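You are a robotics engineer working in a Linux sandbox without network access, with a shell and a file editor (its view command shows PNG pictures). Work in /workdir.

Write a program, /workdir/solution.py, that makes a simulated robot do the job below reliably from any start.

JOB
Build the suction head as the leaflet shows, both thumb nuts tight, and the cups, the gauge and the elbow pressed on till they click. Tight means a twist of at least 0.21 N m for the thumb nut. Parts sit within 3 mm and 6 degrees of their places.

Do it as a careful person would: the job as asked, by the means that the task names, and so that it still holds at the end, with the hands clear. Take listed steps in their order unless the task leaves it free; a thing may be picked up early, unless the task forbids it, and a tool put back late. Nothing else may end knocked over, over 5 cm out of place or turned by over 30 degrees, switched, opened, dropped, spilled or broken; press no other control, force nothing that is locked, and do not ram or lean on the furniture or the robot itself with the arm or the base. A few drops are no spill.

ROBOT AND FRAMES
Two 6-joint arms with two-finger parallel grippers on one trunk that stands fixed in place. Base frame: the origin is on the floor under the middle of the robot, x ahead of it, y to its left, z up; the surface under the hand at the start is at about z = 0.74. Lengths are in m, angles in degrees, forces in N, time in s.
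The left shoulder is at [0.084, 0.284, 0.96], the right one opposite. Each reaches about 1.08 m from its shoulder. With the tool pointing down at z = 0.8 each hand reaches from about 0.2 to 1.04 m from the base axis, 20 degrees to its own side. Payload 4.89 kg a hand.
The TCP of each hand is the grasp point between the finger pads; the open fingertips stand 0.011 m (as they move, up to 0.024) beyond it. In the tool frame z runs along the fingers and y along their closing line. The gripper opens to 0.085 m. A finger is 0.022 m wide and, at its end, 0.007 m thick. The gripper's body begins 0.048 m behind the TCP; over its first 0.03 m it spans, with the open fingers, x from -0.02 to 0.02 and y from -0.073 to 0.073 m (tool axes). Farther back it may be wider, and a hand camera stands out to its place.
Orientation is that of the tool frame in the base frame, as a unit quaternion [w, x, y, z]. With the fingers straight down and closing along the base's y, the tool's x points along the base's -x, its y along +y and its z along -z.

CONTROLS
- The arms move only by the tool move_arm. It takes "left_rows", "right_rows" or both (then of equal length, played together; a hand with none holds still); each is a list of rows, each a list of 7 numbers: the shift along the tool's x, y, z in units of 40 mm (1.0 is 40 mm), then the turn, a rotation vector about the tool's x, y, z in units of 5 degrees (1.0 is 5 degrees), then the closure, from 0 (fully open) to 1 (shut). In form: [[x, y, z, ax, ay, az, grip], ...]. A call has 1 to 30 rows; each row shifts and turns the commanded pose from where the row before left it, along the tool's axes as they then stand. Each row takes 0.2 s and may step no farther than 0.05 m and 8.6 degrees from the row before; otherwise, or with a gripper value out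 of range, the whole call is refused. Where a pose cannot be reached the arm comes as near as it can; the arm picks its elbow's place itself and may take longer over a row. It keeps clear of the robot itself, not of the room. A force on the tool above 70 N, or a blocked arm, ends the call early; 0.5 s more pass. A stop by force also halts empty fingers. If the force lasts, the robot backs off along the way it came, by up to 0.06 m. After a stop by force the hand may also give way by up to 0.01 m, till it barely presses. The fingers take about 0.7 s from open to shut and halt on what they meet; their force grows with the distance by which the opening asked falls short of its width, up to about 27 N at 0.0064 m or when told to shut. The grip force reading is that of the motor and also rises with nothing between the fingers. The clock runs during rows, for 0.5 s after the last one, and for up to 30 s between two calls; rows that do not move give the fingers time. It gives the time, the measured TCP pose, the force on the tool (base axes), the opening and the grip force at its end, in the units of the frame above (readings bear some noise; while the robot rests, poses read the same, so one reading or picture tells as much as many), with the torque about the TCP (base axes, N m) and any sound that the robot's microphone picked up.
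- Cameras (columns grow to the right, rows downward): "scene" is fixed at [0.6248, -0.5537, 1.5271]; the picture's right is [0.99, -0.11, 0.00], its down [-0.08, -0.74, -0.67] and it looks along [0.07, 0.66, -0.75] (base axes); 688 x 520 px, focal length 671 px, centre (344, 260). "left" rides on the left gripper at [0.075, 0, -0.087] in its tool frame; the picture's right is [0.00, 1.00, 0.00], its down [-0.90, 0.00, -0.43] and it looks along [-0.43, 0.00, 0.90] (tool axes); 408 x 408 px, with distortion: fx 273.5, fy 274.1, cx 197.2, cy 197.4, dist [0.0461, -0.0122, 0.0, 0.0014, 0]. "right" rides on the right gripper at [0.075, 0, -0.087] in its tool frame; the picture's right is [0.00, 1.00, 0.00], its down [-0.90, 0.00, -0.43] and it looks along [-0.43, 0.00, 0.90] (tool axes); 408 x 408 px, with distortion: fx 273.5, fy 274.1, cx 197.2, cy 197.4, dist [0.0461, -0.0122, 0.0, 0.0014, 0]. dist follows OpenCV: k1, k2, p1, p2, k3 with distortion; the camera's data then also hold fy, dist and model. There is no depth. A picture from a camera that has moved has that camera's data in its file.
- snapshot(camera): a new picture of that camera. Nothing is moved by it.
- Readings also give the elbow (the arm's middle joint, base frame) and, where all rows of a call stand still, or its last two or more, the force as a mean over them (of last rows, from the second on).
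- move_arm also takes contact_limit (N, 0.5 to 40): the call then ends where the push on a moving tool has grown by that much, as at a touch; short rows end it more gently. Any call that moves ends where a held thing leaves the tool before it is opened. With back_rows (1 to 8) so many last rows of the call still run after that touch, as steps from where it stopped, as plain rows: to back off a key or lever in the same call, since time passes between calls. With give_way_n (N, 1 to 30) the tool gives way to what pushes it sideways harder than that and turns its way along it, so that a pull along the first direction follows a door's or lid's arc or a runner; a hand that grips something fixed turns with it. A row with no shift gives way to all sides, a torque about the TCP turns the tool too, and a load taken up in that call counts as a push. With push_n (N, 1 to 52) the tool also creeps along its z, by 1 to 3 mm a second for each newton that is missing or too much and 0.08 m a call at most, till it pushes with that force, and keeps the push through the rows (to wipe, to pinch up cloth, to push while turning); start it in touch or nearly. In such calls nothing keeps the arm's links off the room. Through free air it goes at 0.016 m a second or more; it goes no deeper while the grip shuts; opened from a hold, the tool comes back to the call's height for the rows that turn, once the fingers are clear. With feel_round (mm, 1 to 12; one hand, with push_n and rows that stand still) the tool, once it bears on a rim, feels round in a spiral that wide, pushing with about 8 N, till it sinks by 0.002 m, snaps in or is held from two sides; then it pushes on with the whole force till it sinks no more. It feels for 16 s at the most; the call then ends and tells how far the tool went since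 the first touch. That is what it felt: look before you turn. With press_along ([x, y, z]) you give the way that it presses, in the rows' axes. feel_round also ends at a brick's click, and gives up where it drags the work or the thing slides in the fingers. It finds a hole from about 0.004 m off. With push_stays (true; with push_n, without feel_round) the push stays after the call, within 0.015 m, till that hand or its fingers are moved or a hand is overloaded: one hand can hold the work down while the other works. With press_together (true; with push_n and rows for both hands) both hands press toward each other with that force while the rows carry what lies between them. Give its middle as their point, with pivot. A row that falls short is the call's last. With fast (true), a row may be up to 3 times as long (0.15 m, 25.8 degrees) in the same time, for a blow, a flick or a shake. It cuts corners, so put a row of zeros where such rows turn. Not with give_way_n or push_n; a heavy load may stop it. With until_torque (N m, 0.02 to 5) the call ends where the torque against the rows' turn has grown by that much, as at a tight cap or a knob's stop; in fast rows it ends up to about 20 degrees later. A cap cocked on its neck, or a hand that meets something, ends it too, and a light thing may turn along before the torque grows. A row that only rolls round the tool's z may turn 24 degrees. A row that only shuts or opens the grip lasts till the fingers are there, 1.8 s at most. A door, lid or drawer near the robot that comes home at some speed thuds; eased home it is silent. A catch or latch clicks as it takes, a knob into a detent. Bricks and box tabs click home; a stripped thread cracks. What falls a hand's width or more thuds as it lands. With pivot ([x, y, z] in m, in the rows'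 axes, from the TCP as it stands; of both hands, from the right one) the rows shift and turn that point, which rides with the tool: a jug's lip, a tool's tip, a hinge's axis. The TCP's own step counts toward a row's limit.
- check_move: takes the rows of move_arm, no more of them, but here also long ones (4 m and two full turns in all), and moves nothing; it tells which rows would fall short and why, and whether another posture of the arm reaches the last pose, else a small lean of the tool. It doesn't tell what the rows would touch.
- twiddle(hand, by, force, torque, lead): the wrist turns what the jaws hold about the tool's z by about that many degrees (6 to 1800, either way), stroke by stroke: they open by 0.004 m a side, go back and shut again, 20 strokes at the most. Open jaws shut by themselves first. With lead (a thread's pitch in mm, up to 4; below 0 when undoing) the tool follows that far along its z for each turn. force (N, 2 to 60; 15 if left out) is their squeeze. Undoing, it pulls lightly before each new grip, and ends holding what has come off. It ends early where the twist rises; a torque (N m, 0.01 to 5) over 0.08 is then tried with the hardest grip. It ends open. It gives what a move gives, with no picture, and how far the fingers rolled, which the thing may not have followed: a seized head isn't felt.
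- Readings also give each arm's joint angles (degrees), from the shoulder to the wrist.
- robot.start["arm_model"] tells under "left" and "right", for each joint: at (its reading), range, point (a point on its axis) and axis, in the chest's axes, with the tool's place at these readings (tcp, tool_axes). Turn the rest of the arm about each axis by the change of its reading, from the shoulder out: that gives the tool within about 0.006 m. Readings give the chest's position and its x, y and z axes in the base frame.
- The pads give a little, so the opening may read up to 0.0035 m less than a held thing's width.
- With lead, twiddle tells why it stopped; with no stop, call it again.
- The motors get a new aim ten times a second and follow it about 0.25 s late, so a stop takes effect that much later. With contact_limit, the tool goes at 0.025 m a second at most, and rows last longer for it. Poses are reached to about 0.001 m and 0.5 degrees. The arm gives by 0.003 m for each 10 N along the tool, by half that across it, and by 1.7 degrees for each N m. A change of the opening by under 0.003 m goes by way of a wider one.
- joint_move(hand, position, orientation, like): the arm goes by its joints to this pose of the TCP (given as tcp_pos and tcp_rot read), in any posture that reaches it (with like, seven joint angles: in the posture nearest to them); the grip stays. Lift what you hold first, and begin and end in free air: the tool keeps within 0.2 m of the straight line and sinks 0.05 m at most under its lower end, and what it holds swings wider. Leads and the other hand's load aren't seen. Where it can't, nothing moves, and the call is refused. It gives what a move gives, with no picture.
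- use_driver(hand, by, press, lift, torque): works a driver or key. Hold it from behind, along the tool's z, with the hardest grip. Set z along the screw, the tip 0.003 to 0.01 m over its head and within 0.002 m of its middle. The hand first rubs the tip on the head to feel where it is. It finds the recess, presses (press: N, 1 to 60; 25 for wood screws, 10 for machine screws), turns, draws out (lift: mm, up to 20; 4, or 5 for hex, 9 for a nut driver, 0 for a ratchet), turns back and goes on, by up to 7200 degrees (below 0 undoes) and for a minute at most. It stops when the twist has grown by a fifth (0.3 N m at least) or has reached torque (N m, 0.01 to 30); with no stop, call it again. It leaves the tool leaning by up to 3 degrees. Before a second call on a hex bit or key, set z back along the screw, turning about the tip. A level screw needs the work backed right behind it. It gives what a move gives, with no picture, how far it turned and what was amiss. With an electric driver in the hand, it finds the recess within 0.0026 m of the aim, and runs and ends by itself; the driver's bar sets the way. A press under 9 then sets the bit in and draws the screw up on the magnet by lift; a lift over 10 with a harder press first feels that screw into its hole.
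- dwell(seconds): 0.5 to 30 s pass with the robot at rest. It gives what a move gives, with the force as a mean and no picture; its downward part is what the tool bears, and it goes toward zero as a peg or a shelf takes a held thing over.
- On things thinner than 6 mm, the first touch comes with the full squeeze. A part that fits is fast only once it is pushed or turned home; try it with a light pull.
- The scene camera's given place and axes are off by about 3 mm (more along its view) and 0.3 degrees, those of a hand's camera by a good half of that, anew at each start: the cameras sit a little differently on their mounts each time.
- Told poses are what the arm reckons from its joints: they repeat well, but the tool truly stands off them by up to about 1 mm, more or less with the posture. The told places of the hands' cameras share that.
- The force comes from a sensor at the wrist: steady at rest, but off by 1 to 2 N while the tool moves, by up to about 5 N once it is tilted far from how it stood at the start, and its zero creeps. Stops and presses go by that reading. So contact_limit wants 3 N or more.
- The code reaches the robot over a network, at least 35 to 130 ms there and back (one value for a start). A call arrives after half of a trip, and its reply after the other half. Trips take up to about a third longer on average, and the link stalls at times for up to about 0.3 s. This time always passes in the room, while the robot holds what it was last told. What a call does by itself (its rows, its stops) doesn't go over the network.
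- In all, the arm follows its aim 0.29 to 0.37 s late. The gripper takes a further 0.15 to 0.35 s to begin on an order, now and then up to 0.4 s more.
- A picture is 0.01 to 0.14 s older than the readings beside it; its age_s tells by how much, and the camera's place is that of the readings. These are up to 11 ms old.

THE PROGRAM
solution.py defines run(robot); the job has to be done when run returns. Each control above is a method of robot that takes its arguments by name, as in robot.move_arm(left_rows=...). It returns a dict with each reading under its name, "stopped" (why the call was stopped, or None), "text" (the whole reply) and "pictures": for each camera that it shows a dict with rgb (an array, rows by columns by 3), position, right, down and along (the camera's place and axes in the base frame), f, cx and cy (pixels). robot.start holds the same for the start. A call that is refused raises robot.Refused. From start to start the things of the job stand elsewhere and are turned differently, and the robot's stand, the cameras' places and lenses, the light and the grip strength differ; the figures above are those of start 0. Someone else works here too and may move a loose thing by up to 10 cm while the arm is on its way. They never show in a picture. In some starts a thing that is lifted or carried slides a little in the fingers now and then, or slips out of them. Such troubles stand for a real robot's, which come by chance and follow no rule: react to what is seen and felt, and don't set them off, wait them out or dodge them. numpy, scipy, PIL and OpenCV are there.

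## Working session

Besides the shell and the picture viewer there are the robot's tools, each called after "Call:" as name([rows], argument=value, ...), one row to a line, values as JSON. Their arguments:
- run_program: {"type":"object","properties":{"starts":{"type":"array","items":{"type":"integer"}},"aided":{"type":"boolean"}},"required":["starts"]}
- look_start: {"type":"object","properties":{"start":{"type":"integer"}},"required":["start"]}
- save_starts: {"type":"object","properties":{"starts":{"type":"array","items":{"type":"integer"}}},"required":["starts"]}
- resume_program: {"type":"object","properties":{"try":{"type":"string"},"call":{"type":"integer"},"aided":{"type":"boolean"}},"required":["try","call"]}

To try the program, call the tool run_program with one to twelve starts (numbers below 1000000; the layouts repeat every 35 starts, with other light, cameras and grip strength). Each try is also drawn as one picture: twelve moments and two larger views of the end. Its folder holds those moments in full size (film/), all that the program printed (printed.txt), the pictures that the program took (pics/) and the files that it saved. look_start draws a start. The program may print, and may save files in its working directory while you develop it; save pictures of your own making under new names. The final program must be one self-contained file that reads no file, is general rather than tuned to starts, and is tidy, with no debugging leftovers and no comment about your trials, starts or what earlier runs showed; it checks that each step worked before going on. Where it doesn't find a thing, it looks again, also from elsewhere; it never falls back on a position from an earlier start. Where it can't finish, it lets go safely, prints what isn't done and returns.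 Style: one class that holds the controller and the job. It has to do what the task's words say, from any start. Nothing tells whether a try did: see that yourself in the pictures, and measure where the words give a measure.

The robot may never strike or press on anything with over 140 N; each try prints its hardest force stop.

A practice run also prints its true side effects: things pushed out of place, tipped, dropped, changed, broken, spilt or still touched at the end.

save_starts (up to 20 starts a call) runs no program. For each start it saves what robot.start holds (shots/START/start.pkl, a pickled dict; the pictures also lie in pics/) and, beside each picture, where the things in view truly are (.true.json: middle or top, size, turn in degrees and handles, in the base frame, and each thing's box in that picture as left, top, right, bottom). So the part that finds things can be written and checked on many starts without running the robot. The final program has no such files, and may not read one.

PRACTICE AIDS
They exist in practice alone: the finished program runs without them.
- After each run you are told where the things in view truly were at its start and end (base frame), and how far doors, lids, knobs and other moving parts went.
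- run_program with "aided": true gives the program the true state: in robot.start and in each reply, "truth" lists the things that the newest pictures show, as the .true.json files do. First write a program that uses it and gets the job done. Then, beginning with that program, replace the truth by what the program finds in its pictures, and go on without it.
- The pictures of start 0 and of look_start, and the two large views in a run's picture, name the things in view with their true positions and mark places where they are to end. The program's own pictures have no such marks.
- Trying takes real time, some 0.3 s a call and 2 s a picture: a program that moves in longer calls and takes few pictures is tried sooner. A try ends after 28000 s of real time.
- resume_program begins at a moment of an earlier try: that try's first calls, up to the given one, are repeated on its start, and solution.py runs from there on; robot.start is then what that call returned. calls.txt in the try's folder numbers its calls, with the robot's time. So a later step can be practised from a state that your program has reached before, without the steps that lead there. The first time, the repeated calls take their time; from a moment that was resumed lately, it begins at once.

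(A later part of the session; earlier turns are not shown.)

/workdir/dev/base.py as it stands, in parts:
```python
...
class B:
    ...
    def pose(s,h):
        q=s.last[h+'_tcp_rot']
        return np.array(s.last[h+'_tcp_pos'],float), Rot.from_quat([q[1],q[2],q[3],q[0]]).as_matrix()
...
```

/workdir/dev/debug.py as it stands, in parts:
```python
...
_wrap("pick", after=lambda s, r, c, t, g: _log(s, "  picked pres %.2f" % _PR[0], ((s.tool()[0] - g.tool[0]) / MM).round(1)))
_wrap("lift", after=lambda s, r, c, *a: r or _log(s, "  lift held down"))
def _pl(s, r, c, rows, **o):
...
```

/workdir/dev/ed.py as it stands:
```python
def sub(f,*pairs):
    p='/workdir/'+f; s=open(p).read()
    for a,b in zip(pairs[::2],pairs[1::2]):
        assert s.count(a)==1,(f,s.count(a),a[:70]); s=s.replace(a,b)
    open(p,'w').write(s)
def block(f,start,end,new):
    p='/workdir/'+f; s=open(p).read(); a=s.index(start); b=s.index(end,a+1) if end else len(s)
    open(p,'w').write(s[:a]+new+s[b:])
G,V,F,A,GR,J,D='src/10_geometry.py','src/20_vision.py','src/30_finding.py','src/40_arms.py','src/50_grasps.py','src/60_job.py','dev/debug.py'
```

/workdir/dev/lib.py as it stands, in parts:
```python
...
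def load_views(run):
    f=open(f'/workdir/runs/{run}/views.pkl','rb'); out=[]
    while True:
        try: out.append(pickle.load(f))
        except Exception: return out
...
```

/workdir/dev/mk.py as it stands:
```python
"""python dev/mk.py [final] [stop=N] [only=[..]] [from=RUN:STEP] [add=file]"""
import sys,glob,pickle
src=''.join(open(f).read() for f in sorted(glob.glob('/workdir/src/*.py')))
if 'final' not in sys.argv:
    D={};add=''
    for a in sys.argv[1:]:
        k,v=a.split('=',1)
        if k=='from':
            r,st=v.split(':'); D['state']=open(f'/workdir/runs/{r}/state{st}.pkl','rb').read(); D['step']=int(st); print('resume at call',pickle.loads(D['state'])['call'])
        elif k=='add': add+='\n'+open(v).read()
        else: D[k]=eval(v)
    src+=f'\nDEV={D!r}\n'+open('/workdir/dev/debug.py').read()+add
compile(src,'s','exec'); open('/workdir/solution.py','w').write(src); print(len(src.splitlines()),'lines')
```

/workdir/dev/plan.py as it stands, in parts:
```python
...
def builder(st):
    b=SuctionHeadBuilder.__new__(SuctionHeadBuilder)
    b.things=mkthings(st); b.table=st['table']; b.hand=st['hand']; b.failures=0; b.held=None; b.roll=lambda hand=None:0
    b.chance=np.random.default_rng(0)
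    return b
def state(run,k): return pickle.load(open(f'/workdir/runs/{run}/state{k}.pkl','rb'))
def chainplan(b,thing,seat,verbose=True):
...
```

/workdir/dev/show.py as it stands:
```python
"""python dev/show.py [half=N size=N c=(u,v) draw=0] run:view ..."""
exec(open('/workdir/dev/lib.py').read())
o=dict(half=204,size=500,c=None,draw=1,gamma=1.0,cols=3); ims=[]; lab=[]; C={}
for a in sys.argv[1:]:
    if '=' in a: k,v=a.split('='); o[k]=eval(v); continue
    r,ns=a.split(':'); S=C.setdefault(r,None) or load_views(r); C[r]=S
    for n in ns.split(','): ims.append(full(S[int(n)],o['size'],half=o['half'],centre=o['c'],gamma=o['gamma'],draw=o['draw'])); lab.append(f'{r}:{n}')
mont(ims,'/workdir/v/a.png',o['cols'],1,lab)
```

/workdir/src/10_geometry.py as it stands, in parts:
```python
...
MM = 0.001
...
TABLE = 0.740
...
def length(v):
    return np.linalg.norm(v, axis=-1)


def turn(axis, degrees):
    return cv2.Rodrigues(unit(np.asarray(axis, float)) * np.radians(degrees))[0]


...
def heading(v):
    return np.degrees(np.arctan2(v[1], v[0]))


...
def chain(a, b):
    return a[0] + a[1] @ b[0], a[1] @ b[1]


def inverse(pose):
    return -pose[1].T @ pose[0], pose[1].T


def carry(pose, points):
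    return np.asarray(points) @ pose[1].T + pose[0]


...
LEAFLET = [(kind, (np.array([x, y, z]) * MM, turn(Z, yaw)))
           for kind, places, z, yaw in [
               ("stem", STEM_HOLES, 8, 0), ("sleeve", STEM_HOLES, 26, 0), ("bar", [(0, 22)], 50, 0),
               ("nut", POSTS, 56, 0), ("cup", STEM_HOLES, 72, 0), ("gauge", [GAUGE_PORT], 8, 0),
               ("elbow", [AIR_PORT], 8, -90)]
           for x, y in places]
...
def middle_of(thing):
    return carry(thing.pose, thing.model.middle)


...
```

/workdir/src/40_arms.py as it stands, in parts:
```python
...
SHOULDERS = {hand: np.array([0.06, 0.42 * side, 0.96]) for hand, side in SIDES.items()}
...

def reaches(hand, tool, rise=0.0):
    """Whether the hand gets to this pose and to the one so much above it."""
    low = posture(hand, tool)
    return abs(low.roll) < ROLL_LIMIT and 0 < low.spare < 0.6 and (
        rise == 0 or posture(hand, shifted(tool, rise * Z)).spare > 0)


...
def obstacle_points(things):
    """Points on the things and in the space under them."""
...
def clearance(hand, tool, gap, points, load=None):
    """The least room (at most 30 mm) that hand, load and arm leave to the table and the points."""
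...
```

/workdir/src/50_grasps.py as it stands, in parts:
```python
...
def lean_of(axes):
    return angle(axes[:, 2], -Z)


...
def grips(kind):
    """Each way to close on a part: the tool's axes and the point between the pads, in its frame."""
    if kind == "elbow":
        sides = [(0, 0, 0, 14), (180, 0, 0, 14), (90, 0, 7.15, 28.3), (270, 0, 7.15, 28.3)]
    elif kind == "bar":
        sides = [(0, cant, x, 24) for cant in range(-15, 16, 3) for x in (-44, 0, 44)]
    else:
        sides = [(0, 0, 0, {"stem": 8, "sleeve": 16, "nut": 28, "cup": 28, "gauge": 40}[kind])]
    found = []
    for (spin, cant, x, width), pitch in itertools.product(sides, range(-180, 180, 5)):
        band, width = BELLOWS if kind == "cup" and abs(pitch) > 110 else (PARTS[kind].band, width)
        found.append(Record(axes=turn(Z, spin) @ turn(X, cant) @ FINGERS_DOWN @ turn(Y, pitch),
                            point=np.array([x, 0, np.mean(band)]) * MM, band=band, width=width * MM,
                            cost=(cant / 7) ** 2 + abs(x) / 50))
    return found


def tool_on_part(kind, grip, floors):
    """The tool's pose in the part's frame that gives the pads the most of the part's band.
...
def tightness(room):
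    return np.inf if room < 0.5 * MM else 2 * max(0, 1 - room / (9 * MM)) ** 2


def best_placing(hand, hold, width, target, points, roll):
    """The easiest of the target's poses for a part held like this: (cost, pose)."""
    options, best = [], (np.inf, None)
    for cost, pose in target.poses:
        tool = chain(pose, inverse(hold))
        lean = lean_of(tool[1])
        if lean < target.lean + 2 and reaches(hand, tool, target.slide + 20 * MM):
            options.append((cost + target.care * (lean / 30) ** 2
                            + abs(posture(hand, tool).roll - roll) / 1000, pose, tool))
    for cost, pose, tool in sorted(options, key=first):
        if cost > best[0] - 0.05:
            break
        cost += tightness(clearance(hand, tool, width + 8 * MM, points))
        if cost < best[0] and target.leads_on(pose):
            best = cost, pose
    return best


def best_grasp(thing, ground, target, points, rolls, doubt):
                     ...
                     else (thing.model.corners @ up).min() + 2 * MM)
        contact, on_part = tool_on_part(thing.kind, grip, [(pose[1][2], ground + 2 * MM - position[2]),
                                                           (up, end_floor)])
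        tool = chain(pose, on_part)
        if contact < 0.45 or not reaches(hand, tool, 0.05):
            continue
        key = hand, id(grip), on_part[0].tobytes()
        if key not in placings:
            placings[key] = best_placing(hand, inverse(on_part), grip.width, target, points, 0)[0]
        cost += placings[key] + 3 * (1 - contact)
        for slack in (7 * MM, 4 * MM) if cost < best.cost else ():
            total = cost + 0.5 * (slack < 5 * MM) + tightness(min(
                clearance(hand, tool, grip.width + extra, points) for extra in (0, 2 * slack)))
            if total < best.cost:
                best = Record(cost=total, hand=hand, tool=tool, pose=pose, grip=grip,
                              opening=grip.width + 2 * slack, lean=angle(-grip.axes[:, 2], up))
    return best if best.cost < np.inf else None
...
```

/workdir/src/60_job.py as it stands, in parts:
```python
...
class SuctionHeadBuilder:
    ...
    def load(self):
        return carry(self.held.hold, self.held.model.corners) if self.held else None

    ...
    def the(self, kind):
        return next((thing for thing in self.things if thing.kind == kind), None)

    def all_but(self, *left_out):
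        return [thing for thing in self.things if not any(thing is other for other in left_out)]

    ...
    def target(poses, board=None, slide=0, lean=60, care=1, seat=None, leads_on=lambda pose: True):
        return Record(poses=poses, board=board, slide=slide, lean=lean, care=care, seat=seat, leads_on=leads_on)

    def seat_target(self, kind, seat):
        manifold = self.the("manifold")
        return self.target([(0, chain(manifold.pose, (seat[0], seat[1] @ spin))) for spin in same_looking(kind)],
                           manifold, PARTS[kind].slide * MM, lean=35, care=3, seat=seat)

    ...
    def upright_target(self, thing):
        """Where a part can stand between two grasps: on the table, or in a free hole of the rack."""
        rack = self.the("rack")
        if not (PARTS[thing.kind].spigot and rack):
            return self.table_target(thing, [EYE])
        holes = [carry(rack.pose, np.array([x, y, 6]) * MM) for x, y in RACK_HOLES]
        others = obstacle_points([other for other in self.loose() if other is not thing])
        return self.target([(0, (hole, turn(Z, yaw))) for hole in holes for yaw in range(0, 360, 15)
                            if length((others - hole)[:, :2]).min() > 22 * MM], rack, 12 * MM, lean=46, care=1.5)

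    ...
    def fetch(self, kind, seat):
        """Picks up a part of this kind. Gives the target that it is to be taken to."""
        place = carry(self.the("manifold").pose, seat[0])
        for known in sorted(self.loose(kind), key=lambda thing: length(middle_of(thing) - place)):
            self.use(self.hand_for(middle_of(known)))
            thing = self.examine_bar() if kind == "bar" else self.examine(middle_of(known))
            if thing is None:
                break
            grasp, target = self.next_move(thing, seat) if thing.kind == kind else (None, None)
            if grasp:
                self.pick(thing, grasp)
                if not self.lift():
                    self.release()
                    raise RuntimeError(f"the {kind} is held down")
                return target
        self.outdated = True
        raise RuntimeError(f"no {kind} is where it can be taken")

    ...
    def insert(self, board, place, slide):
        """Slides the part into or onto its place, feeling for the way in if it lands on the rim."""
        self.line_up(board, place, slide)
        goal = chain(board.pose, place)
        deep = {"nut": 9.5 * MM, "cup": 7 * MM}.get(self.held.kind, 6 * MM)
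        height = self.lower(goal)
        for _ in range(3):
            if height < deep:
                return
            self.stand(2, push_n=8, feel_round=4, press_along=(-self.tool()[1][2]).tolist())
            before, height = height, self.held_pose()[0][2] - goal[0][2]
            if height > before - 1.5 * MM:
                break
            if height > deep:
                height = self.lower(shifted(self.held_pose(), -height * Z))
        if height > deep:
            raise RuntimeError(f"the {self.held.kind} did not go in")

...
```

```bash
cd /workdir && cat > /tmp/p.py <<'EOF'
exec(open('/workdir/dev/ed.py').read())
sub(J,'[:, :2]).min() > 22 * MM]','[:, :2]).min(initial=1) > 22 * MM]')
EOF
python /tmp/p.py; awk '/STEP 8/,0' runs/012_start8/log.txt | cut -c1-200 | head -5; grep -B6 -A3 -m1 "can not be put" runs/012_start8/log.txt | cut -c1-200; cat > /tmp/t.py <<'EOF'
exec(open('/workdir/dev/plan.py').read())
import json
for n in range(35):
    tr={}
    for f in glob.glob(f'/workdir/shots/{n}/pics/*.true.json'):
        d=json.load(open(f)); d=d if isinstance(d,list) else [v for v in d.values() if isinstance(v,list)][0]
        for t in d: tr[t['name']]=t
    g=lambda t:([v for k,v in t.items() if isinstance(v,list) and len(v)==3][0],[v for k,v in t.items() if k.startswith(('turn','yaw'))][0])
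    (mp,my),(bp,by)=g(tr['vacuum manifold']),g(tr['clamp bar'])
    M=(np.r_[mp[:2],TABLE],turn(Z,my))
    d=lambda p:min(length((p-s)[:2]) for s in SHOULDERS.values())
    print(n,mp[:2],my,'bar',bp,by,'d bar %.2f seat %.2f posts %.2f %.2f'%(d(np.array(bp)),d(carry(M,(0,.022,0))),d(carry(M,(-.116,.022,0))),d(carry(M,(.116,.022,0)))))
EOF
python /tmp/t.py
```

```text
[227 t386 r277] == STEP 8 bar
[233 t398 r282]  examine bar v69 bar(1.00 [0.9859 0.0995 0.7565] tilt0) 0.76
[233 t398 r284]  move None to seat
[233 t398 r284] TROUBLE v69 RuntimeError: no bar is where it can be taken ['install', 'fetch']
[253 t417 r309] SURVEY v81 bar:1.00 cup:0.62 cup:0.59 nut:0.59 cup:0.57 cup:0.52 nut:0.52 elbow:0.50/90 gauge:0.46 manifold(1.00 [0.894  0.0724 0.7745] tilt0)
[145 t249 r190]   refit v47 manifold [-0.09 -0.01] -0.02 sup 0.64
[145 t249 r190]  SEATED sleeve 0.52 [ 0.   0.1 -1.3]
[145 t249 r190] == STEP 6 sleeve
[149 t253 r193]  examine v50 right sleeve(0.48 [ 0.9583 -0.2493  0.76  ] tilt0) [0.1 0.4 0. ] new: []
[149 t253 r193]  move right cost 2.81 lean 15->15 open 0.030 to seat
[153 t260 r197]   hold v50 d [ 0.76 -0.31 -0.21] [-0. -0. -0.] sup 0.53 gap 15.8
[154 t262 r198] TROUBLE v51 RuntimeError: the sleeve can not be put down as it is held ['install', 'deliver']
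[157 t270 r203]   lowered [ 0.75 -0.16  0.09] [0.3, -0.5, 0.8] stop
[163 t275 r208]  examine v53 right sleeve(0.71 [ 0.7916 -0.01    0.752 ] tilt0) [ 0.8  0.1 -0.1] new: []
[163 t275 r208]  move left cost 0.75 lean 10->10 open 0.030 to seat
0 [0.792, 0.132] -86.0 bar [0.92, 0.135, 0.757] -102.0 d bar 0.91 seat 0.81 posts 0.77 0.86
1 [0.807, 0.039] -92.0 bar [0.939, 0.017, 0.757] -104.0 d bar 0.97 seat 0.86 posts 0.82 0.84
2 [0.766, 0.093] -100.0 bar [0.921, 0.086, 0.757] -80.0 d bar 0.92 seat 0.80 posts 0.78 0.81
3 [0.711, 0.112] 10.0 bar [0.893, 0.021, 0.757] -91.0 d bar 0.92 seat 0.71 posts 0.61 0.81
4 [0.821, -0.065] -75.0 bar [0.971, -0.126, 0.757] -90.0 d bar 0.96 seat 0.86 posts 0.84 0.85
5 [0.659, 0.039] -109.0 bar [0.834, -0.006, 0.757] -70.0 d bar 0.88 seat 0.73 posts 0.71 0.68
6 [0.653, 0.004] -90.0 bar [0.81, 0.038, 0.757] -95.0 d bar 0.84 seat 0.74 posts 0.68 0.69
7 [0.783, 0.07] -97.0 bar [0.893, 0.055, 0.757] -82.0 d bar 0.91 seat 0.82 posts 0.80 0.82
8 [0.894, 0.072] -94.0 bar [0.985, 0.1, 0.757] -90.0 d bar 0.98 seat 0.92 posts 0.90 0.93
9 [0.784, -0.099] -85.0 bar [0.935, -0.104, 0.757] -80.0 d bar 0.93 seat 0.81 posts 0.84 0.78
10 [0.848, 0.085] -98.0 bar [0.972, 0.079, 0.757] -91.0 d bar 0.97 seat 0.88 posts 0.86 0.88
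11 [0.614, 0.048] 146.0 bar [0.792, -0.047, 0.757] -89.0 d bar 0.82 seat 0.67 posts 0.74 0.55
12 [0.663, 0.049] -87.0 bar [0.83, 0.099, 0.757] -102.0 d bar 0.83 seat 0.73 posts 0.67 0.72
13 [0.653, -0.031] 27.0 bar [0.86, -0.036, 0.757] -101.0 d bar 0.89 seat 0.71 posts 0.60 0.78
14 [0.594, -0.107] 94.0 bar [0.83, -0.095, 0.757] -87.0 d bar 0.84 seat 0.60 posts 0.56 0.65
15 [0.73, -0.082] -97.0 bar [0.835, -0.1, 0.757] -90.0 d bar 0.84 seat 0.77 posts 0.81 0.71
16 [0.687, -0.063] -121.0 bar [0.883, -0.165, 0.757] -83.0 d bar 0.86 seat 0.73 posts 0.81 0.64
17 [0.585, 0.08] 78.0 bar [0.837, 0.055, 0.757] -86.0 d bar 0.86 seat 0.60 posts 0.62 0.57
18 [0.834, -0.041] -92.0 bar [0.966, -0.042, 0.757] -94.0 d bar 0.98 seat 0.88 posts 0.87 0.83
19 [0.753, 0.066] 93.0 bar [0.861, 0.075, 0.757] -87.0 d bar 0.87 seat 0.76 posts 0.77 0.71
20 [0.656, 0.006] -11.0 bar [0.846, 0.047, 0.757] -89.0 d bar 0.87 seat 0.72 posts 0.61 0.83
21 [0.724, 0.068] -97.0 bar [0.831, 0.002, 0.757] -95.0 d bar 0.88 seat 0.77 posts 0.74 0.77
22 [0.834, 0.081] -87.0 bar [0.949, 0.016, 0.757] -91.0 d bar 0.98 seat 0.86 posts 0.82 0.89
23 [0.774, -0.103] 100.0 bar [0.888, -0.115, 0.757] -89.0 d bar 0.88 seat 0.76 posts 0.74 0.79
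24 [0.678, 0.067] -86.0 bar [0.806, 0.12, 0.757] -82.0 d bar 0.80 seat 0.73 posts 0.67 0.75
25 [0.733, 0.056] -95.0 bar [0.825, 0.076, 0.757] -92.0 d bar 0.84 seat 0.79 posts 0.75 0.77
26 [0.654, -0.057] 89.0 bar [0.798, -0.033, 0.757] -98.0 d bar 0.83 seat 0.68 posts 0.62 0.68
27 [0.666, 0.12] -118.0 bar [0.882, 0.101, 0.757] -90.0 d bar 0.88 seat 0.70 posts 0.71 0.70
28 [0.788, -0.075] 106.0 bar [0.921, -0.065, 0.757] -82.0 d bar 0.93 seat 0.78 posts 0.77 0.78
29 [0.737, 0.029] -99.0 bar [0.848, -0.005, 0.757] -86.0 d bar 0.89 seat 0.80 posts 0.77 0.76
30 [0.726, 0.014] -80.0 bar [0.835, 0.0, 0.757] -90.0 d bar 0.88 seat 0.80 posts 0.73 0.78
31 [0.71, 0.052] -89.0 bar [0.863, 0.096, 0.757] -92.0 d bar 0.87 seat 0.77 posts 0.72 0.76
32 [0.721, 0.105] -87.0 bar [0.818, 0.116, 0.757] -89.0 d bar 0.82 seat 0.75 posts 0.71 0.80
33 [0.7, -0.022] -117.0 bar [0.841, -0.007, 0.757] -89.0 d bar 0.88 seat 0.77 posts 0.79 0.67
34 [0.721, -0.054] -104.0 bar [0.835, -0.05, 0.757] -90.0 d bar 0.86 seat 0.77 posts 0.80 0.70
```

```bash
cd /workdir && cat > /tmp/t.py <<'EOF'
exec(open('/workdir/dev/plan.py').read())
b=builder(state('012_start8',8)); bar=b.the('bar'); tg=b.seat_target('bar',LEAFLET[8][1]); others=b.all_but(bar); pts=obstacle_points(others)
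for t in b.things:
    if t.kind in('leaflet','rest','bar','manifold'): print(t.kind,t.pose[0],heading(t.pose[1][:,0]))
for g in grips('bar'):
    tool=chain(bar.pose,(g.point,g.axes))
    if lean_of(tool[1])>36: continue
    c,op=tool_on_part('bar',g,[(Z,TABLE+2*MM-bar.pose[0][2]),(Z,-12*MM)]); tool=chain(bar.pose,op)
    for flip in (EYE,turn(Z,180)):
      t2=(tool[0],tool[1]@flip)
      if reaches('left',t2,.05) and round(np.degrees(np.arcsin(tool[1][1,2])))%10==0 and g.point[0]>0.01:
        hold=chain(inverse(t2),bar.pose)
        print(g.point[0],tool[1][:,2].round(2),'contact %.2f'%c,{t.kind:round(clearance('left',t2,.032,obstacle_points([t]))/MM,1) for t in others if t.kind in('leaflet','rest','manifold')},best_placing('left',hold,.024,tg,pts,0)[0])
EOF
python /tmp/t.py
```

```text
leaflet [1.0434 0.2128 0.74  ] -90.90138720170391
manifold [0.8941 0.072  0.74  ] -93.69845283598907
bar [0.9862 0.1004 0.7527] 89.89694481262529
rest [0.9862 0.1004 0.74  ] 89.89694481262529
0.044 [ 0.26 -0.   -0.97] contact 1.00 {'leaflet': 23.8, 'manifold': 9.1, 'rest': 15.8} 1.1850138256261276
0.044 [ 0.26 -0.   -0.97] contact 1.00 {'leaflet': 23.8, 'manifold': 9.1, 'rest': 15.8} 1.1695096446314959
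0.044 [ 0.25 -0.17 -0.95] contact 1.00 {'leaflet': 23.4, 'manifold': 6.9, 'rest': 12.5} 1.7290945384465572
0.044 [ 0.25 -0.17 -0.95] contact 1.00 {'leaflet': 23.4, 'manifold': 6.9, 'rest': 12.5} 1.7194812257776002
0.044 [ 0.24 -0.34 -0.91] contact 1.00 {'leaflet': 23.3, 'manifold': -6.2, 'rest': 9.7} 2.7029702308824337
0.044 [ 0.24 -0.34 -0.91] contact 1.00 {'leaflet': 23.3, 'manifold': -6.2, 'rest': 9.7} 2.6992394655018384
0.044 [ 0.22 -0.5  -0.84] contact 1.00 {'leaflet': 22.0, 'manifold': -15.6, 'rest': 7.0} 4.327313826703597
0.044 [ 0.22 -0.5  -0.84] contact 1.00 {'leaflet': 22.0, 'manifold': -15.6, 'rest': 7.0} 4.329681701067751
0.044 [ 0.2  -0.17 -0.96] contact 1.00 {'leaflet': 24.2, 'manifold': 7.3, 'rest': 12.2} 1.1824716494757548
0.044 [ 0.2  -0.17 -0.96] contact 1.00 {'leaflet': 24.2, 'manifold': 7.3, 'rest': 12.2} 1.1728493833473714
0.044 [ 0.19 -0.34 -0.92] contact 1.00 {'leaflet': 21.7, 'manifold': -5.4, 'rest': 9.8} 2.1647325751616737
0.044 [ 0.19 -0.34 -0.92] contact 1.00 {'leaflet': 21.7, 'manifold': -5.4, 'rest': 9.8} 2.1609613097932385
0.044 [ 0.18 -0.5  -0.85] contact 1.00 {'leaflet': 21.0, 'manifold': -12.3, 'rest': 6.8} 3.8031860286648116
0.044 [ 0.18 -0.5  -0.85] contact 1.00 {'leaflet': 21.0, 'manifold': -12.3, 'rest': 6.8} 3.805645060755481
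0.044 [ 0.15 -0.34 -0.93] contact 1.00 {'leaflet': 20.8, 'manifold': -4.6, 'rest': 9.5} 1.7777005797739458
0.044 [ 0.15 -0.34 -0.93] contact 1.00 {'leaflet': 20.8, 'manifold': -4.6, 'rest': 9.5} 1.7738752226094052
0.044 [ 0.13 -0.5  -0.86] contact 1.00 {'leaflet': 20.8, 'manifold': -10.2, 'rest': 7.2} 3.4271884879779138
0.044 [ 0.13 -0.5  -0.86] contact 1.00 {'leaflet': 20.8, 'manifold': -10.2, 'rest': 7.2} 3.4295177032209496
0.044 [ 0.09 -0.5  -0.86] contact 1.00 {'leaflet': 18.7, 'manifold': -7.0, 'rest': 6.8} 3.228523564912597
0.044 [ 0.09 -0.5  -0.86] contact 1.00 {'leaflet': 18.7, 'manifold': -7.0, 'rest': 6.8} 3.230718783713393
```

```bash
cd /workdir && cat > /tmp/t.py <<'EOF'
exec(open('/workdir/dev/plan.py').read())
b=builder(state('012_start8',8)); print(chainplan(b,b.the('bar'),LEAFLET[8][1]))
S=load_views('012_start8'); b=builder(S[69]['state']); bar=b.the('bar'); print(bar.pose); print(chainplan(b,bar,LEAFLET[8][1]))
for t in b.things: print(t.kind,middle_of(t),t.seat is not None)
EOF
python /tmp/t.py;  python dev/show.py size=500 012_start8:67,68
```

```text
l c6.2 17>17 seat/0 (1s)
(array([0.9859, 0.0995, 0.7535]), array([[-0.0019, -1.    ,  0.    ],
       [ 1.    , -0.0019,  0.    ],
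       [ 0.    ,  0.    ,  1.    ]]))
NONE(2s)
leaflet [1.1234 0.2115 0.8735] False
plate [ 0.8872 -0.1756  0.746 ] False
rack [0.8495 0.4169 0.749 ] False
manifold [0.8941 0.072  0.7745] False
bar [0.9859 0.0995 0.7565] False
rest [0.9832 0.1004 0.751 ] False
cup [ 0.8894 -0.2234  0.76  ] False
cup [0.7351 0.1199 0.752 ] False
cup [0.7243 0.0094 0.752 ] False
cup [ 0.7128 -0.077   0.752 ] False
nut [ 0.904  -0.1103  0.7555] False
gauge [0.7662 0.1772 0.7598] False
elbow [0.9667 0.394  0.747 ] False
nut [ 0.8037 -0.3148  0.7475] False
stem [0.9203 0.1365 0.785 ] True
stem [0.9175 0.0925 0.785 ] True
stem [0.9147 0.0486 0.785 ] True
stem [0.9118 0.0047 0.785 ] True
sleeve [0.9203 0.1365 0.778 ] True
sleeve [0.9175 0.0925 0.778 ] True
sleeve [0.9147 0.0486 0.778 ] True
sleeve [0.9118 0.0047 0.778 ] True
```

View /workdir/v/a.png

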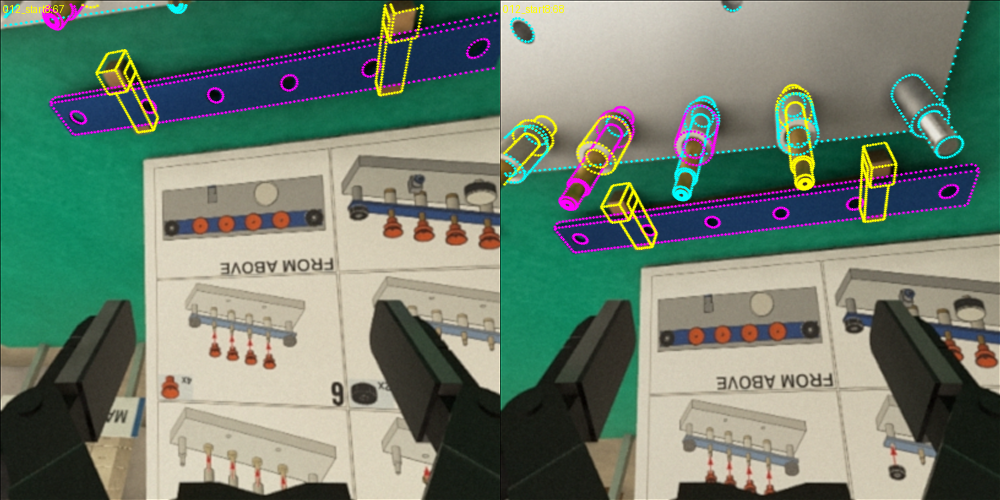

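```bash
cd /workdir && cat > /tmp/p.py <<'EOF'
exec(open('/workdir/dev/ed.py').read())
sub(GR,'for x in (-44, 0, 44)]','for x in (-102, -55, -30, 0, 30, 55, 102)]',
'cost=(cant / 7) ** 2 + abs(x) / 50))','cost=(cant / 7) ** 2 + (x / 55) ** 2))',
'''def best_placing(hand, hold, width, target, points, roll):
    """The easiest of the target's poses for a part held like this: (cost, pose)."""''','''def best_placing(hand, hold, width, target, points, roll, margin=0):
    """The easiest of the target's poses for a part held like this: (cost, pose)."""''',
'reaches(hand, tool, target.slide + 20 * MM):','reaches(hand, tool, target.slide + 20 * MM, margin):',
'tightness(clearance(hand, tool, width + 8 * MM, points))','tightness(clearance(hand, tool, width + 8 * MM, points) + 1.5 * MM - margin / 2)',
'target, points, 0)[0]','target, points, 0, 3 * MM)[0]',
'lean < target.lean + 2 and','lean < target.lean + 3 and')
sub(A,'def reaches(hand, tool, rise=0.0):','def reaches(hand, tool, rise=0.0, margin=0.0):','0 < low.spare','margin < low.spare','rise * Z)).spare > 0)','rise * Z)).spare > margin)')
EOF
python /tmp/p.py; cat > /tmp/t.py <<'EOF'
exec(open('/workdir/dev/plan.py').read())
S=load_views('012_start8'); b=builder(S[69]['state']); bar=b.the('bar'); print(chainplan(b,bar,LEAFLET[8][1])); g=b.last[0]
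print(g.grip.point,g.tool,g.opening,clearance(g.hand,g.tool,g.opening,obstacle_points(b.all_but(bar))))
EOF
python /tmp/t.py
```

```text
l c6.4 16>16 seat/0 (1s)
[-0.102  0.     0.003] (array([0.984 , 0.2058, 0.7726]), array([[ 0.0252,  0.9945,  0.1015],
       [ 0.966 ,  0.0019, -0.2586],
       [-0.2574,  0.1045, -0.9606]])) 0.038 0.0029928236621010046
```

```bash
cd /workdir && cat > dev/sum.py <<'EOF'
"""python dev/sum.py RUN [ctx]  compact summary of logs"""
import sys,glob,re,collections
for d in sorted(glob.glob(f'/workdir/runs/{sys.argv[1]}*')):
    L=open(d+'/log.txt').read().splitlines(); step=''; ev=[]; feel=0; mins={}
    for i,l in enumerate(L):
        if '== STEP' in l: step=l.split('STEP ')[1].replace(' ','')
        if 'TROUBLE' in l: ev.append((step+' '+re.sub(r'.*Error: |.*Refused: ','',l).split(" ['")[0][:70],l.split()[0][1:]+'/'+l.split('TROUBLE ')[1].split()[0]))
        if 'feel_round' in l: feel+=1; ev.append((step+' feel',l.split()[0][1:]))
        if 'heard' in l and 'snap' not in l: ev.append((step+' '+l.split("['")[-1][:30],l.split()[0][1:]))
        if 'held down' in l and 'TROUBLE' not in l: ev.append((step+' lift held',l.split()[0][1:]))
        m=re.search(r'INSPECT v(\d+)\+(\d) (\w+) ([\d.]+|None) (\[.*\]|None)',l)
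        if m and (m[2]!='1' or max(abs(float(x)) for x in m[5][1:-1].split())>2): ev.append((step+' inspect '+m[0][8:],l.split()[0][1:]))
        m=re.search(r'hold v(\d+) d \[(.*?)\] \[(.*?)\]',l)
        if m and (max(abs(float(x)) for x in m[2].split())>2.5 or max(abs(float(x)) for x in m[3].split())>2): ev.append((step+' '+m[0],l.split()[0][1:]))
        m=re.search(r'refit v(\d+) (\w+) \[(.*?)\]',l)
        if m and max(abs(float(x)) for x in m[3].split())>3: ev.append((step+' '+m[0],l.split()[0][1:]))
    print(d.split('/')[-1],'last:',step,'|',L[-1][:110])
    c=collections.OrderedDict()
    for e,at in ev: c.setdefault(e,[]).append(at)
    for e,at in c.items(): print('    ',e,'@'+at[0],f'x{len(at)}' if len(at)>1 else '')
EOF
python dev/mk.py limit=3000
```

```text
1639 lines
```

Call:
run_program(starts=[8,22,2,5,14,1], aided=true)

```text
start 8: the program ran to its end; ended at 678 s after 416 calls; force stops 0; side effects: none; picture: runs/016_start8/film.png
truly, at the start (base frame, m): vacuum manifold middle [0.894, 0.072, 0.774], turned -94.0 degrees; brass stem middle [0.812, 0.473, 0.783], turned -120.0 degrees; nylon sleeve middle [0.958, -0.249, 0.76], turned 147.0 degrees; brass stem middle [0.782, 0.421, 0.783], turned -120.0 degrees; nylon sleeve middle [0.73, -0.23, 0.752], turned -41.0 degrees; brass stem middle [0.864, 0.443, 0.783], turned -120.0 degrees; nylon sleeve middle [0.796, -0.008, 0.752], turned -133.0 degrees; brass stem middle [0.834, 0.391, 0.783], turned -120.0 degrees; nylon sleeve middle [1.036, -0.042, 0.752], turned 171.0 degrees; clamp bar middle [0.985, 0.1, 0.757], turned -90.0 degrees; suction cup middle [0.735, 0.12, 0.752], turned 79.0 degrees; suction cup middle [0.724, 0.009, 0.752], turned -58.0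 degrees; suction cup middle [0.713, -0.077, 0.752], turned 72.0 degrees; suction cup middle [0.889, -0.223, 0.76], turned 173.0 degrees; thumb nut middle [0.904, -0.11, 0.756], turned 87.0 degrees; thumb nut middle [0.804, -0.315, 0.747], turned -94.0 degrees
truly, at the end (base frame, m): vacuum manifold middle [0.896, 0.073, 0.774], turned -95.0 degrees; brass stem middle [0.913, 0.006, 0.784], turned -123.0 degrees; nylon sleeve middle [0.916, 0.049, 0.778], turned -127.0 degrees; brass stem middle [0.917, 0.05, 0.784], turned -154.0 degrees; nylon sleeve middle [0.913, 0.006, 0.778], turned -30.0 degrees; brass stem middle [0.92, 0.094, 0.784], turned -125.0 degrees; nylon sleeve middle [0.924, 0.138, 0.778], turned -122.0 degrees; brass stem middle [0.924, 0.138, 0.784], turned -139.0 degrees; nylon sleeve middle [0.919, 0.094, 0.778], turned 148.0 degrees; clamp bar middle [0.918, 0.072, 0.793], turned -95.0 degrees; suction cup middle [0.735, 0.12, 0.752], turned 79.0 degrees; suction cup middle [0.713, -0.077, 0.752], turned 72.0 degrees; suction cup middle [0.889, -0.223, 0.76], turned 173.0 degrees; thumb nut middle [0.927, 0.187, 0.803], turned 88.0 degrees; thumb nut middle [0.804, -0.315, 0.747], turned -94.0 degrees; vacuum gauge middle [0.766, 0.177, 0.76], turned -102.0 degrees
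Trying again: the nut has been moved.
Trying again: no nut is where it can be taken.
Trying again: the nut has been moved.
Trying again: row 16 steps farther than a row can; nothing moved.
Trying again: row 16 steps farther than a row can; nothing moved.
Trying again: row 16 steps farther than a row can; nothing moved.
Trying again: row 16 steps farther than a row can; nothing moved.
Trying again: row 16 steps farther than a row can; nothing moved.
Trying again: row 16 steps farther than a row can; nothing moved.
Trying again: row 16 steps farther than a row can; nothing moved.
Trying again: row 16 steps farther than a row can; nothing moved.
Trying again: row 16 steps farther than a row can; nothing moved.
Trying again: row 16 steps farther than a row can; nothing moved.
Trying again: row 16 steps farther than a row can; nothing moved.
Not done: nut, cup, cup, cup, cup, gauge, elbow

start 22: the program ran to its end; ended at 982 s after 609 calls; force stops 0; side effects: none; picture: runs/016_start22/film.png
truly, at the start (base frame, m): vacuum manifold middle [0.834, 0.081, 0.774], turned -87.0 degrees; brass stem middle [0.688, 0.365, 0.783], turned -102.0 degrees; nylon sleeve middle [1.024, -0.079, 0.752], turned 142.0 degrees; brass stem middle [0.675, 0.306, 0.783], turned -102.0 degrees; nylon sleeve middle [0.734, 0.028, 0.752], turned 101.0 degrees; brass stem middle [0.747, 0.352, 0.783], turned -102.0 degrees; nylon sleeve middle [0.925, -0.199, 0.748], turned 92.0 degrees; brass stem middle [0.734, 0.293, 0.783], turned -102.0 degrees; nylon sleeve middle [0.87, -0.391, 0.752], turned 112.0 degrees; clamp bar middle [0.949, 0.016, 0.757], turned -91.0 degrees; suction cup middle [0.683, -0.297, 0.752], turned -155.0 degrees; suction cup middle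 [0.961, -0.226, 0.752], turned -128.0 degrees; suction cup middle [0.669, -0.148, 0.752], turned 38.0 degrees; suction cup middle [0.778, -0.108, 0.752], turned -171.0 degrees; thumb nut middle [0.866, -0.277, 0.755], turned -104.0 degrees; thumb nut middle [0.763, -0.384, 0.747], turned -84.0 degrees
truly, at the end (base frame, m): vacuum manifold middle [0.832, 0.08, 0.774], turned -87.0 degrees; brass stem middle [0.858, 0.016, 0.784], turned -134.0 degrees; nylon sleeve middle [0.852, 0.103, 0.778], turned 132.0 degrees; brass stem middle [0.856, 0.06, 0.784], turned -114.0 degrees; nylon sleeve middle [0.851, 0.148, 0.778], turned 104.0 degrees; brass stem middle [0.852, 0.103, 0.784], turned -114.0 degrees; nylon sleeve middle [0.856, 0.059, 0.778], turned -39.0 degrees; brass stem middle [0.85, 0.148, 0.784], turned -113.0 degrees; nylon sleeve middle [0.859, 0.015, 0.778], turned 93.0 degrees; clamp bar middle [0.854, 0.081, 0.793], turned -87.0 degrees; suction cup middle [0.858, 0.016, 0.824], turned -107.0 degrees; suction cup middle [0.856, 0.06, 0.824], turned -65.0 degrees; suction cup middle [0.852, 0.103, 0.824], turned 25.0 degrees; suction cup middle [0.85, 0.148, 0.824], turned -155.0 degrees; thumb nut middle [0.847, 0.198, 0.803], turned -81.0 degrees; thumb nut middle [0.861, -0.034, 0.803], turned -92.0 degrees
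Trying again: row 18 steps farther than a row can; nothing moved.

start 2: the program ran to its end; ended at 1109 s after 675 calls; force stops 0; side effects: none; picture: runs/016_start2/film.png
truly, at the start (base frame, m): vacuum manifold middle [0.766, 0.093, 0.774], turned -100.0 degrees; brass stem middle [0.7, 0.379, 0.783], turned -90.0 degrees; nylon sleeve middle [0.863, -0.386, 0.752], turned 42.0 degrees; brass stem middle [0.7, 0.319, 0.783], turned -90.0 degrees; nylon sleeve middle [0.698, -0.314, 0.76], turned -136.0 degrees; brass stem middle [0.76, 0.379, 0.783], turned -90.0 degrees; nylon sleeve middle [0.592, 0.064, 0.752], turned -61.0 degrees; brass stem middle [0.76, 0.319, 0.783], turned -90.0 degrees; nylon sleeve middle [0.916, -0.072, 0.752], turned 28.0 degrees; clamp bar middle [0.921, 0.086, 0.757], turned -80.0 degrees; suction cup middle [0.677, -0.098, 0.752], turned 109.0 degrees; suction cup middle [0.787, -0.084, 0.752], turned -13.0 degrees; suction cup middle [0.965, -0.203, 0.752], turned 154.0 degrees; suction cup middle [0.749, -0.34, 0.751], turned 25.0 degrees; thumb nut middle [0.61, 0.0, 0.747], turned -23.0 degrees; thumb nut middle [0.969, -0.1, 0.747], turned -75.0 degrees
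truly, at the end (base frame, m): vacuum manifold middle [0.767, 0.094, 0.774], turned -100.0 degrees; brass stem middle [0.777, 0.024, 0.784], turned -115.0 degrees; nylon sleeve middle [0.778, 0.024, 0.778], turned 79.0 degrees; brass stem middle [0.792, 0.111, 0.784], turned -100.0 degrees; nylon sleeve middle [0.785, 0.068, 0.778], turned -100.0 degrees; brass stem middle [0.785, 0.068, 0.784], turned -114.0 degrees; nylon sleeve middle [0.799, 0.154, 0.778], turned -54.0 degrees; brass stem middle [0.799, 0.154, 0.784], turned -101.0 degrees; nylon sleeve middle [0.792, 0.111, 0.778], turned 49.0 degrees; clamp bar middle [0.788, 0.089, 0.793], turned -100.0 degrees; suction cup middle [0.792, 0.111, 0.824], turned 129.0 degrees; suction cup middle [0.799, 0.154, 0.824], turned 7.0 degrees; suction cup middle [0.785, 0.068, 0.824], turned -66.0 degrees; suction cup middle [0.777, 0.024, 0.824], turned 69.0 degrees; thumb nut middle [0.808, 0.204, 0.803], turned -13.0 degrees; thumb nut middle [0.768, -0.025, 0.803], turned -85.0 degrees
Trying again: the nut has been moved.
Trying again: the cup slipped out of the fingers.
Trying again: the cup is not on its seat.

start 5: the program ran to its end; ended at 1003 s after 605 calls; force stops 0; side effects: none; picture: runs/016_start5/film.png
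truly, at the start (base frame, m): vacuum manifold middle [0.659, 0.039, 0.774], turned -109.0 degrees; brass stem middle [0.569, 0.286, 0.783], turned -88.0 degrees; nylon sleeve middle [0.705, -0.179, 0.748], turned 177.0 degrees; brass stem middle [0.57, 0.226, 0.783], turned -88.0 degrees; nylon sleeve middle [0.653, -0.278, 0.76], turned 38.0 degrees; brass stem middle [0.629, 0.287, 0.783], turned -88.0 degrees; nylon sleeve middle [0.658, -0.144, 0.752], turned 178.0 degrees; brass stem middle [0.63, 0.227, 0.783], turned -88.0 degrees; nylon sleeve middle [0.726, -0.163, 0.752], turned -67.0 degrees; clamp bar middle [0.834, -0.006, 0.757], turned -70.0 degrees; suction cup middle [0.494, -0.348, 0.752], turned 41.0 degrees; suction cup middle [0.754, -0.445, 0.752], turned 152.0 degrees; suction cup middle [0.532, -0.156, 0.752], turned 108.0 degrees; suction cup middle [0.519, -0.335, 0.752], turned 58.0 degrees; thumb nut middle [0.831, -0.281, 0.747], turned 179.0 degrees; thumb nut middle [0.638, -0.389, 0.747], turned 41.0 degrees
truly, at the end (base frame, m): vacuum manifold middle [0.653, 0.037, 0.774], turned -109.0 degrees; brass stem middle [0.653, -0.032, 0.784], turned -108.0 degrees; nylon sleeve middle [0.668, 0.01, 0.778], turned -79.0 degrees; brass stem middle [0.681, 0.051, 0.784], turned -107.0 degrees; nylon sleeve middle [0.653, -0.032, 0.778], turned 50.0 degrees; brass stem middle [0.667, 0.009, 0.784], turned -108.0 degrees; nylon sleeve middle [0.695, 0.092, 0.778], turned -154.0 degrees; brass stem middle [0.696, 0.093, 0.784], turned -93.0 degrees; nylon sleeve middle [0.681, 0.051, 0.778], turned -47.0 degrees; clamp bar middle [0.674, 0.031, 0.793], turned -109.0 degrees; suction cup middle [0.667, 0.009, 0.824], turned 97.0 degrees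; suction cup middle [0.653, -0.032, 0.824], turned -166.0 degrees; suction cup middle [0.696, 0.093, 0.824], turned 119.0 degrees; suction cup middle [0.681, 0.051, 0.824], turned 56.0 degrees; thumb nut middle [0.637, -0.08, 0.803], turned 45.0 degrees; vacuum gauge middle [0.647, 0.086, 0.768], turned -68.0 degrees

start 14: the program ran to its end; ended at 879 s after 533 calls; force stops 0; side effects: none; picture: runs/016_start14/film.png
truly, at the start (base frame, m): vacuum manifold middle [0.594, -0.107, 0.774], turned 94.0 degrees; brass stem middle [0.716, 0.151, 0.783], turned -92.0 degrees; nylon sleeve middle [0.802, -0.432, 0.76], turned 131.0 degrees; brass stem middle [0.714, 0.091, 0.783], turned -92.0 degrees; nylon sleeve middle [0.65, -0.497, 0.752], turned -156.0 degrees; brass stem middle [0.776, 0.149, 0.783], turned -92.0 degrees; nylon sleeve middle [0.86, -0.343, 0.752], turned -111.0 degrees; brass stem middle [0.774, 0.089, 0.783], turned -92.0 degrees; nylon sleeve middle [0.737, -0.231, 0.752], turned 39.0 degrees; clamp bar middle [0.83, -0.095, 0.757], turned -87.0 degrees; suction cup middle [0.553, -0.35, 0.752], turned 164.0 degrees; suction cup middle [0.92, -0.428, 0.752], turned 16.0 degrees; suction cup middle [0.809, -0.273, 0.752], turned -25.0 degrees; suction cup middle [0.545, -0.284, 0.752], turned 34.0 degrees; thumb nut middle [0.565, -0.457, 0.747], turned -24.0 degrees; thumb nut middle [0.804, -0.54, 0.747], turned 53.0 degrees
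truly, at the end (base frame, m): vacuum manifold middle [0.593, -0.107, 0.774], turned 94.0 degrees; clamp bar middle [0.571, -0.108, 0.793], turned -86.0 degrees; suction cup middle [0.572, -0.131, 0.824], turned -178.0 degrees; suction cup middle [0.567, -0.043, 0.824], turned 45.0 degrees; suction cup middle [0.569, -0.086, 0.824], turned -6.0 degrees; suction cup middle [0.574, -0.174, 0.824], turned 53.0 degrees; thumb nut middle [0.578, -0.225, 0.803], turned -13.0 degrees; thumb nut middle [0.563, 0.007, 0.803], turned 82.0 degrees; vacuum gauge middle [0.617, -0.15, 0.768], turned 62.0 degrees; air elbow middle [0.619, -0.062, 0.766], turned 94.0 degrees

start 1: the program ran to its end; ended at 1157 s after 683 calls; force stops 1, the hardest at 70 N; side effects: none; picture: runs/016_start1/film.png
truly, at the start (base frame, m): vacuum manifold middle [0.807, 0.039, 0.774], turned -92.0 degrees; brass stem middle [0.746, 0.31, 0.783], turned -100.0 degrees; nylon sleeve middle [0.765, -0.418, 0.752], turned 162.0 degrees; brass stem middle [0.735, 0.251, 0.783], turned -100.0 degrees; nylon sleeve middle [0.635, -0.214, 0.752], turned -66.0 degrees; brass stem middle [0.805, 0.3, 0.783], turned -100.0 degrees; nylon sleeve middle [0.68, -0.052, 0.752], turned -156.0 degrees; brass stem middle [0.794, 0.241, 0.783], turned -100.0 degrees; nylon sleeve middle [0.729, 0.128, 0.752], turned -80.0 degrees; clamp bar middle [0.939, 0.017, 0.757], turned -104.0 degrees; suction cup middle [0.715, -0.309, 0.76], turned 78.0 degrees; suction cup middle [1.004, -0.227, 0.752], turned 41.0 degrees; suction cup middle [0.833, -0.15, 0.752], turned 129.0 degrees; suction cup middle [0.79, -0.29, 0.76], turned 38.0 degrees; thumb nut middle [0.743, -0.375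, 0.751], turned -8.0 degrees; thumb nut middle [0.898, -0.324, 0.755], turned -17.0 degrees
truly, at the end (base frame, m): vacuum manifold middle [0.807, 0.039, 0.774], turned -92.0 degrees; brass stem middle [0.827, -0.027, 0.784], turned -131.0 degrees; nylon sleeve middle [0.826, -0.027, 0.778], turned -127.0 degrees; brass stem middle [0.83, 0.061, 0.784], turned -114.0 degrees; nylon sleeve middle [0.828, 0.016, 0.778], turned 111.0 degrees; brass stem middle [0.828, 0.016, 0.784], turned -114.0 degrees; nylon sleeve middle [0.829, 0.06, 0.778], turned -143.0 degrees; brass stem middle [0.831, 0.104, 0.784], turned -113.0 degrees; nylon sleeve middle [0.831, 0.105, 0.778], turned -98.0 degrees; clamp bar middle [0.829, 0.039, 0.793], turned -92.0 degrees; suction cup middle [0.827, -0.027, 0.824], turned 106.0 degrees; suction cup middle [0.83, 0.061, 0.824], turned 24.0 degrees; suction cup middle [0.831, 0.104, 0.824], turned 142.0 degrees; suction cup middle [0.828, 0.016, 0.824], turned 82.0 degrees; thumb nut middle [0.825, -0.077, 0.803], turned -5.0 degrees; thumb nut middle [0.832, 0.155, 0.803], turned 4.0 degrees
Trying again: the sleeve has been moved.
Trying again: no sleeve is where it can be taken.
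Trying again: the nut slipped out of the fingers.
Trying again: the elbow did not click.
```

```bash
cd /workdir; python dev/sum.py 016
```

```text
016_start1 last: 16elbow | [683 t1157 r948] END
     4sleeve inspect v47+1 sleeve 0.72 [ 0.1 -0.1 -3. ] @130 
     5sleeve inspect v57+1 sleeve 0.65 [-0.   0.   2.2] @166 
     6sleeve the sleeve has been moved @175/v61 
     6sleeve no sleeve is where it can be taken @181/v63 
     7sleeve inspect v90+1 sleeve 0.72 [-0.2  0.2 -2.2] @260 
     9nut the nut slipped out of the fingers @294/v101 
     9nut refit v121 manifold [-4.03  0.05] @344 
     9nut inspect v130+2 nut 0.62 [0.1 0.  0.2] @420 
     16elbow feel @649 
     16elbow inspect v191+1 elbow 0.50 [-0.  -0.1  3.5] @653 
     16elbow lift held @660 x2
     16elbow heard: pop'] @665 
     16elbow the elbow did not click @665/v194 
     16elbow inspect v195+1 elbow 0.48 [-0.  -0.3  2.1] @682 
016_start14 last: 16elbow | [533 t879 r733] END
     4sleeve inspect v47+1 sleeve 0.62 [ 0.4 -0.3 -2.2] @134 
     7sleeve inspect v65+1 sleeve 0.59 [-0.1 -0.  -2.4] @194 
     9nut inspect v86+2 nut 0.56 [ 0.2 -0.  -0.7] @299 
     10nut feel @315 
     14cup feel @465 
     16elbow feel @528 
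016_start2 last: 16elbow | [675 t1109 r897] END
     7sleeve inspect v65+1 sleeve 0.72 [ 0.3 -0.4  2.1] @193 
     9nut the nut has been moved @221/v75 
     13cup the cup slipped out of the fingers @453/v124 
     13cup inspect v136+3 cup None None @480 
     13cup the cup is not on its seat @480/v139 
     16elbow feel @638 
     16elbow inspect v183+1 elbow 0.47 [0.1 0.3 3.4] @642 
     16elbow heard: pop'] @646 x3
     16elbow inspect v187+1 elbow 0.45 [-0.  -0.   3.2] @657 
     16elbow lift held @664 x2
     16elbow inspect v190+1 elbow 0.46 [-0.  -0.2  2.5] @674 
016_start22 last: 16elbow | [609 t982 r769] END
     7sleeve row 18 steps farther than a row can; nothing moved @208/v68 
     16elbow feel @585 
     16elbow inspect v154+1 elbow 0.53 [ 0.  -0.   3.4] @589 
     16elbow lift held @598 x2
     16elbow heard: pop'] @601 
016_start5 last: 16elbow | [605 t1003 r858] END
     5sleeve inspect v53+1 sleeve 0.70 [-0.2  0.2 -2.5] @153 
     6sleeve inspect v63+1 sleeve 0.43 [ 0.6  0.3 -2.6] @187 
     9nut feel @242 
     9nut refit v82 manifold [-5.75 -0.46] @251 
     9nut refit v83 manifold [-2.1   3.41] @257 
     10nut feel @347 
     16elbow inspect v155+1 elbow 0.55 [0.  0.1 3.9] @587 
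     16elbow lift held @594 x2
     16elbow heard: pop'] @600 
016_start8 last: 10nut | 
     4sleeve inspect v47+1 sleeve 0.60 [-0.5 -0.3 -3. ] @130 
     4sleeve feel @142 
     9nut the nut has been moved @254/v83 x2
     9nut no nut is where it can be taken @260/v85 
     9nut inspect v115+2 nut 0.53 [-0.3  0.   0.1] @382 
     10nut row 16 steps farther than a row can; nothing moved @383/v117 x11
```

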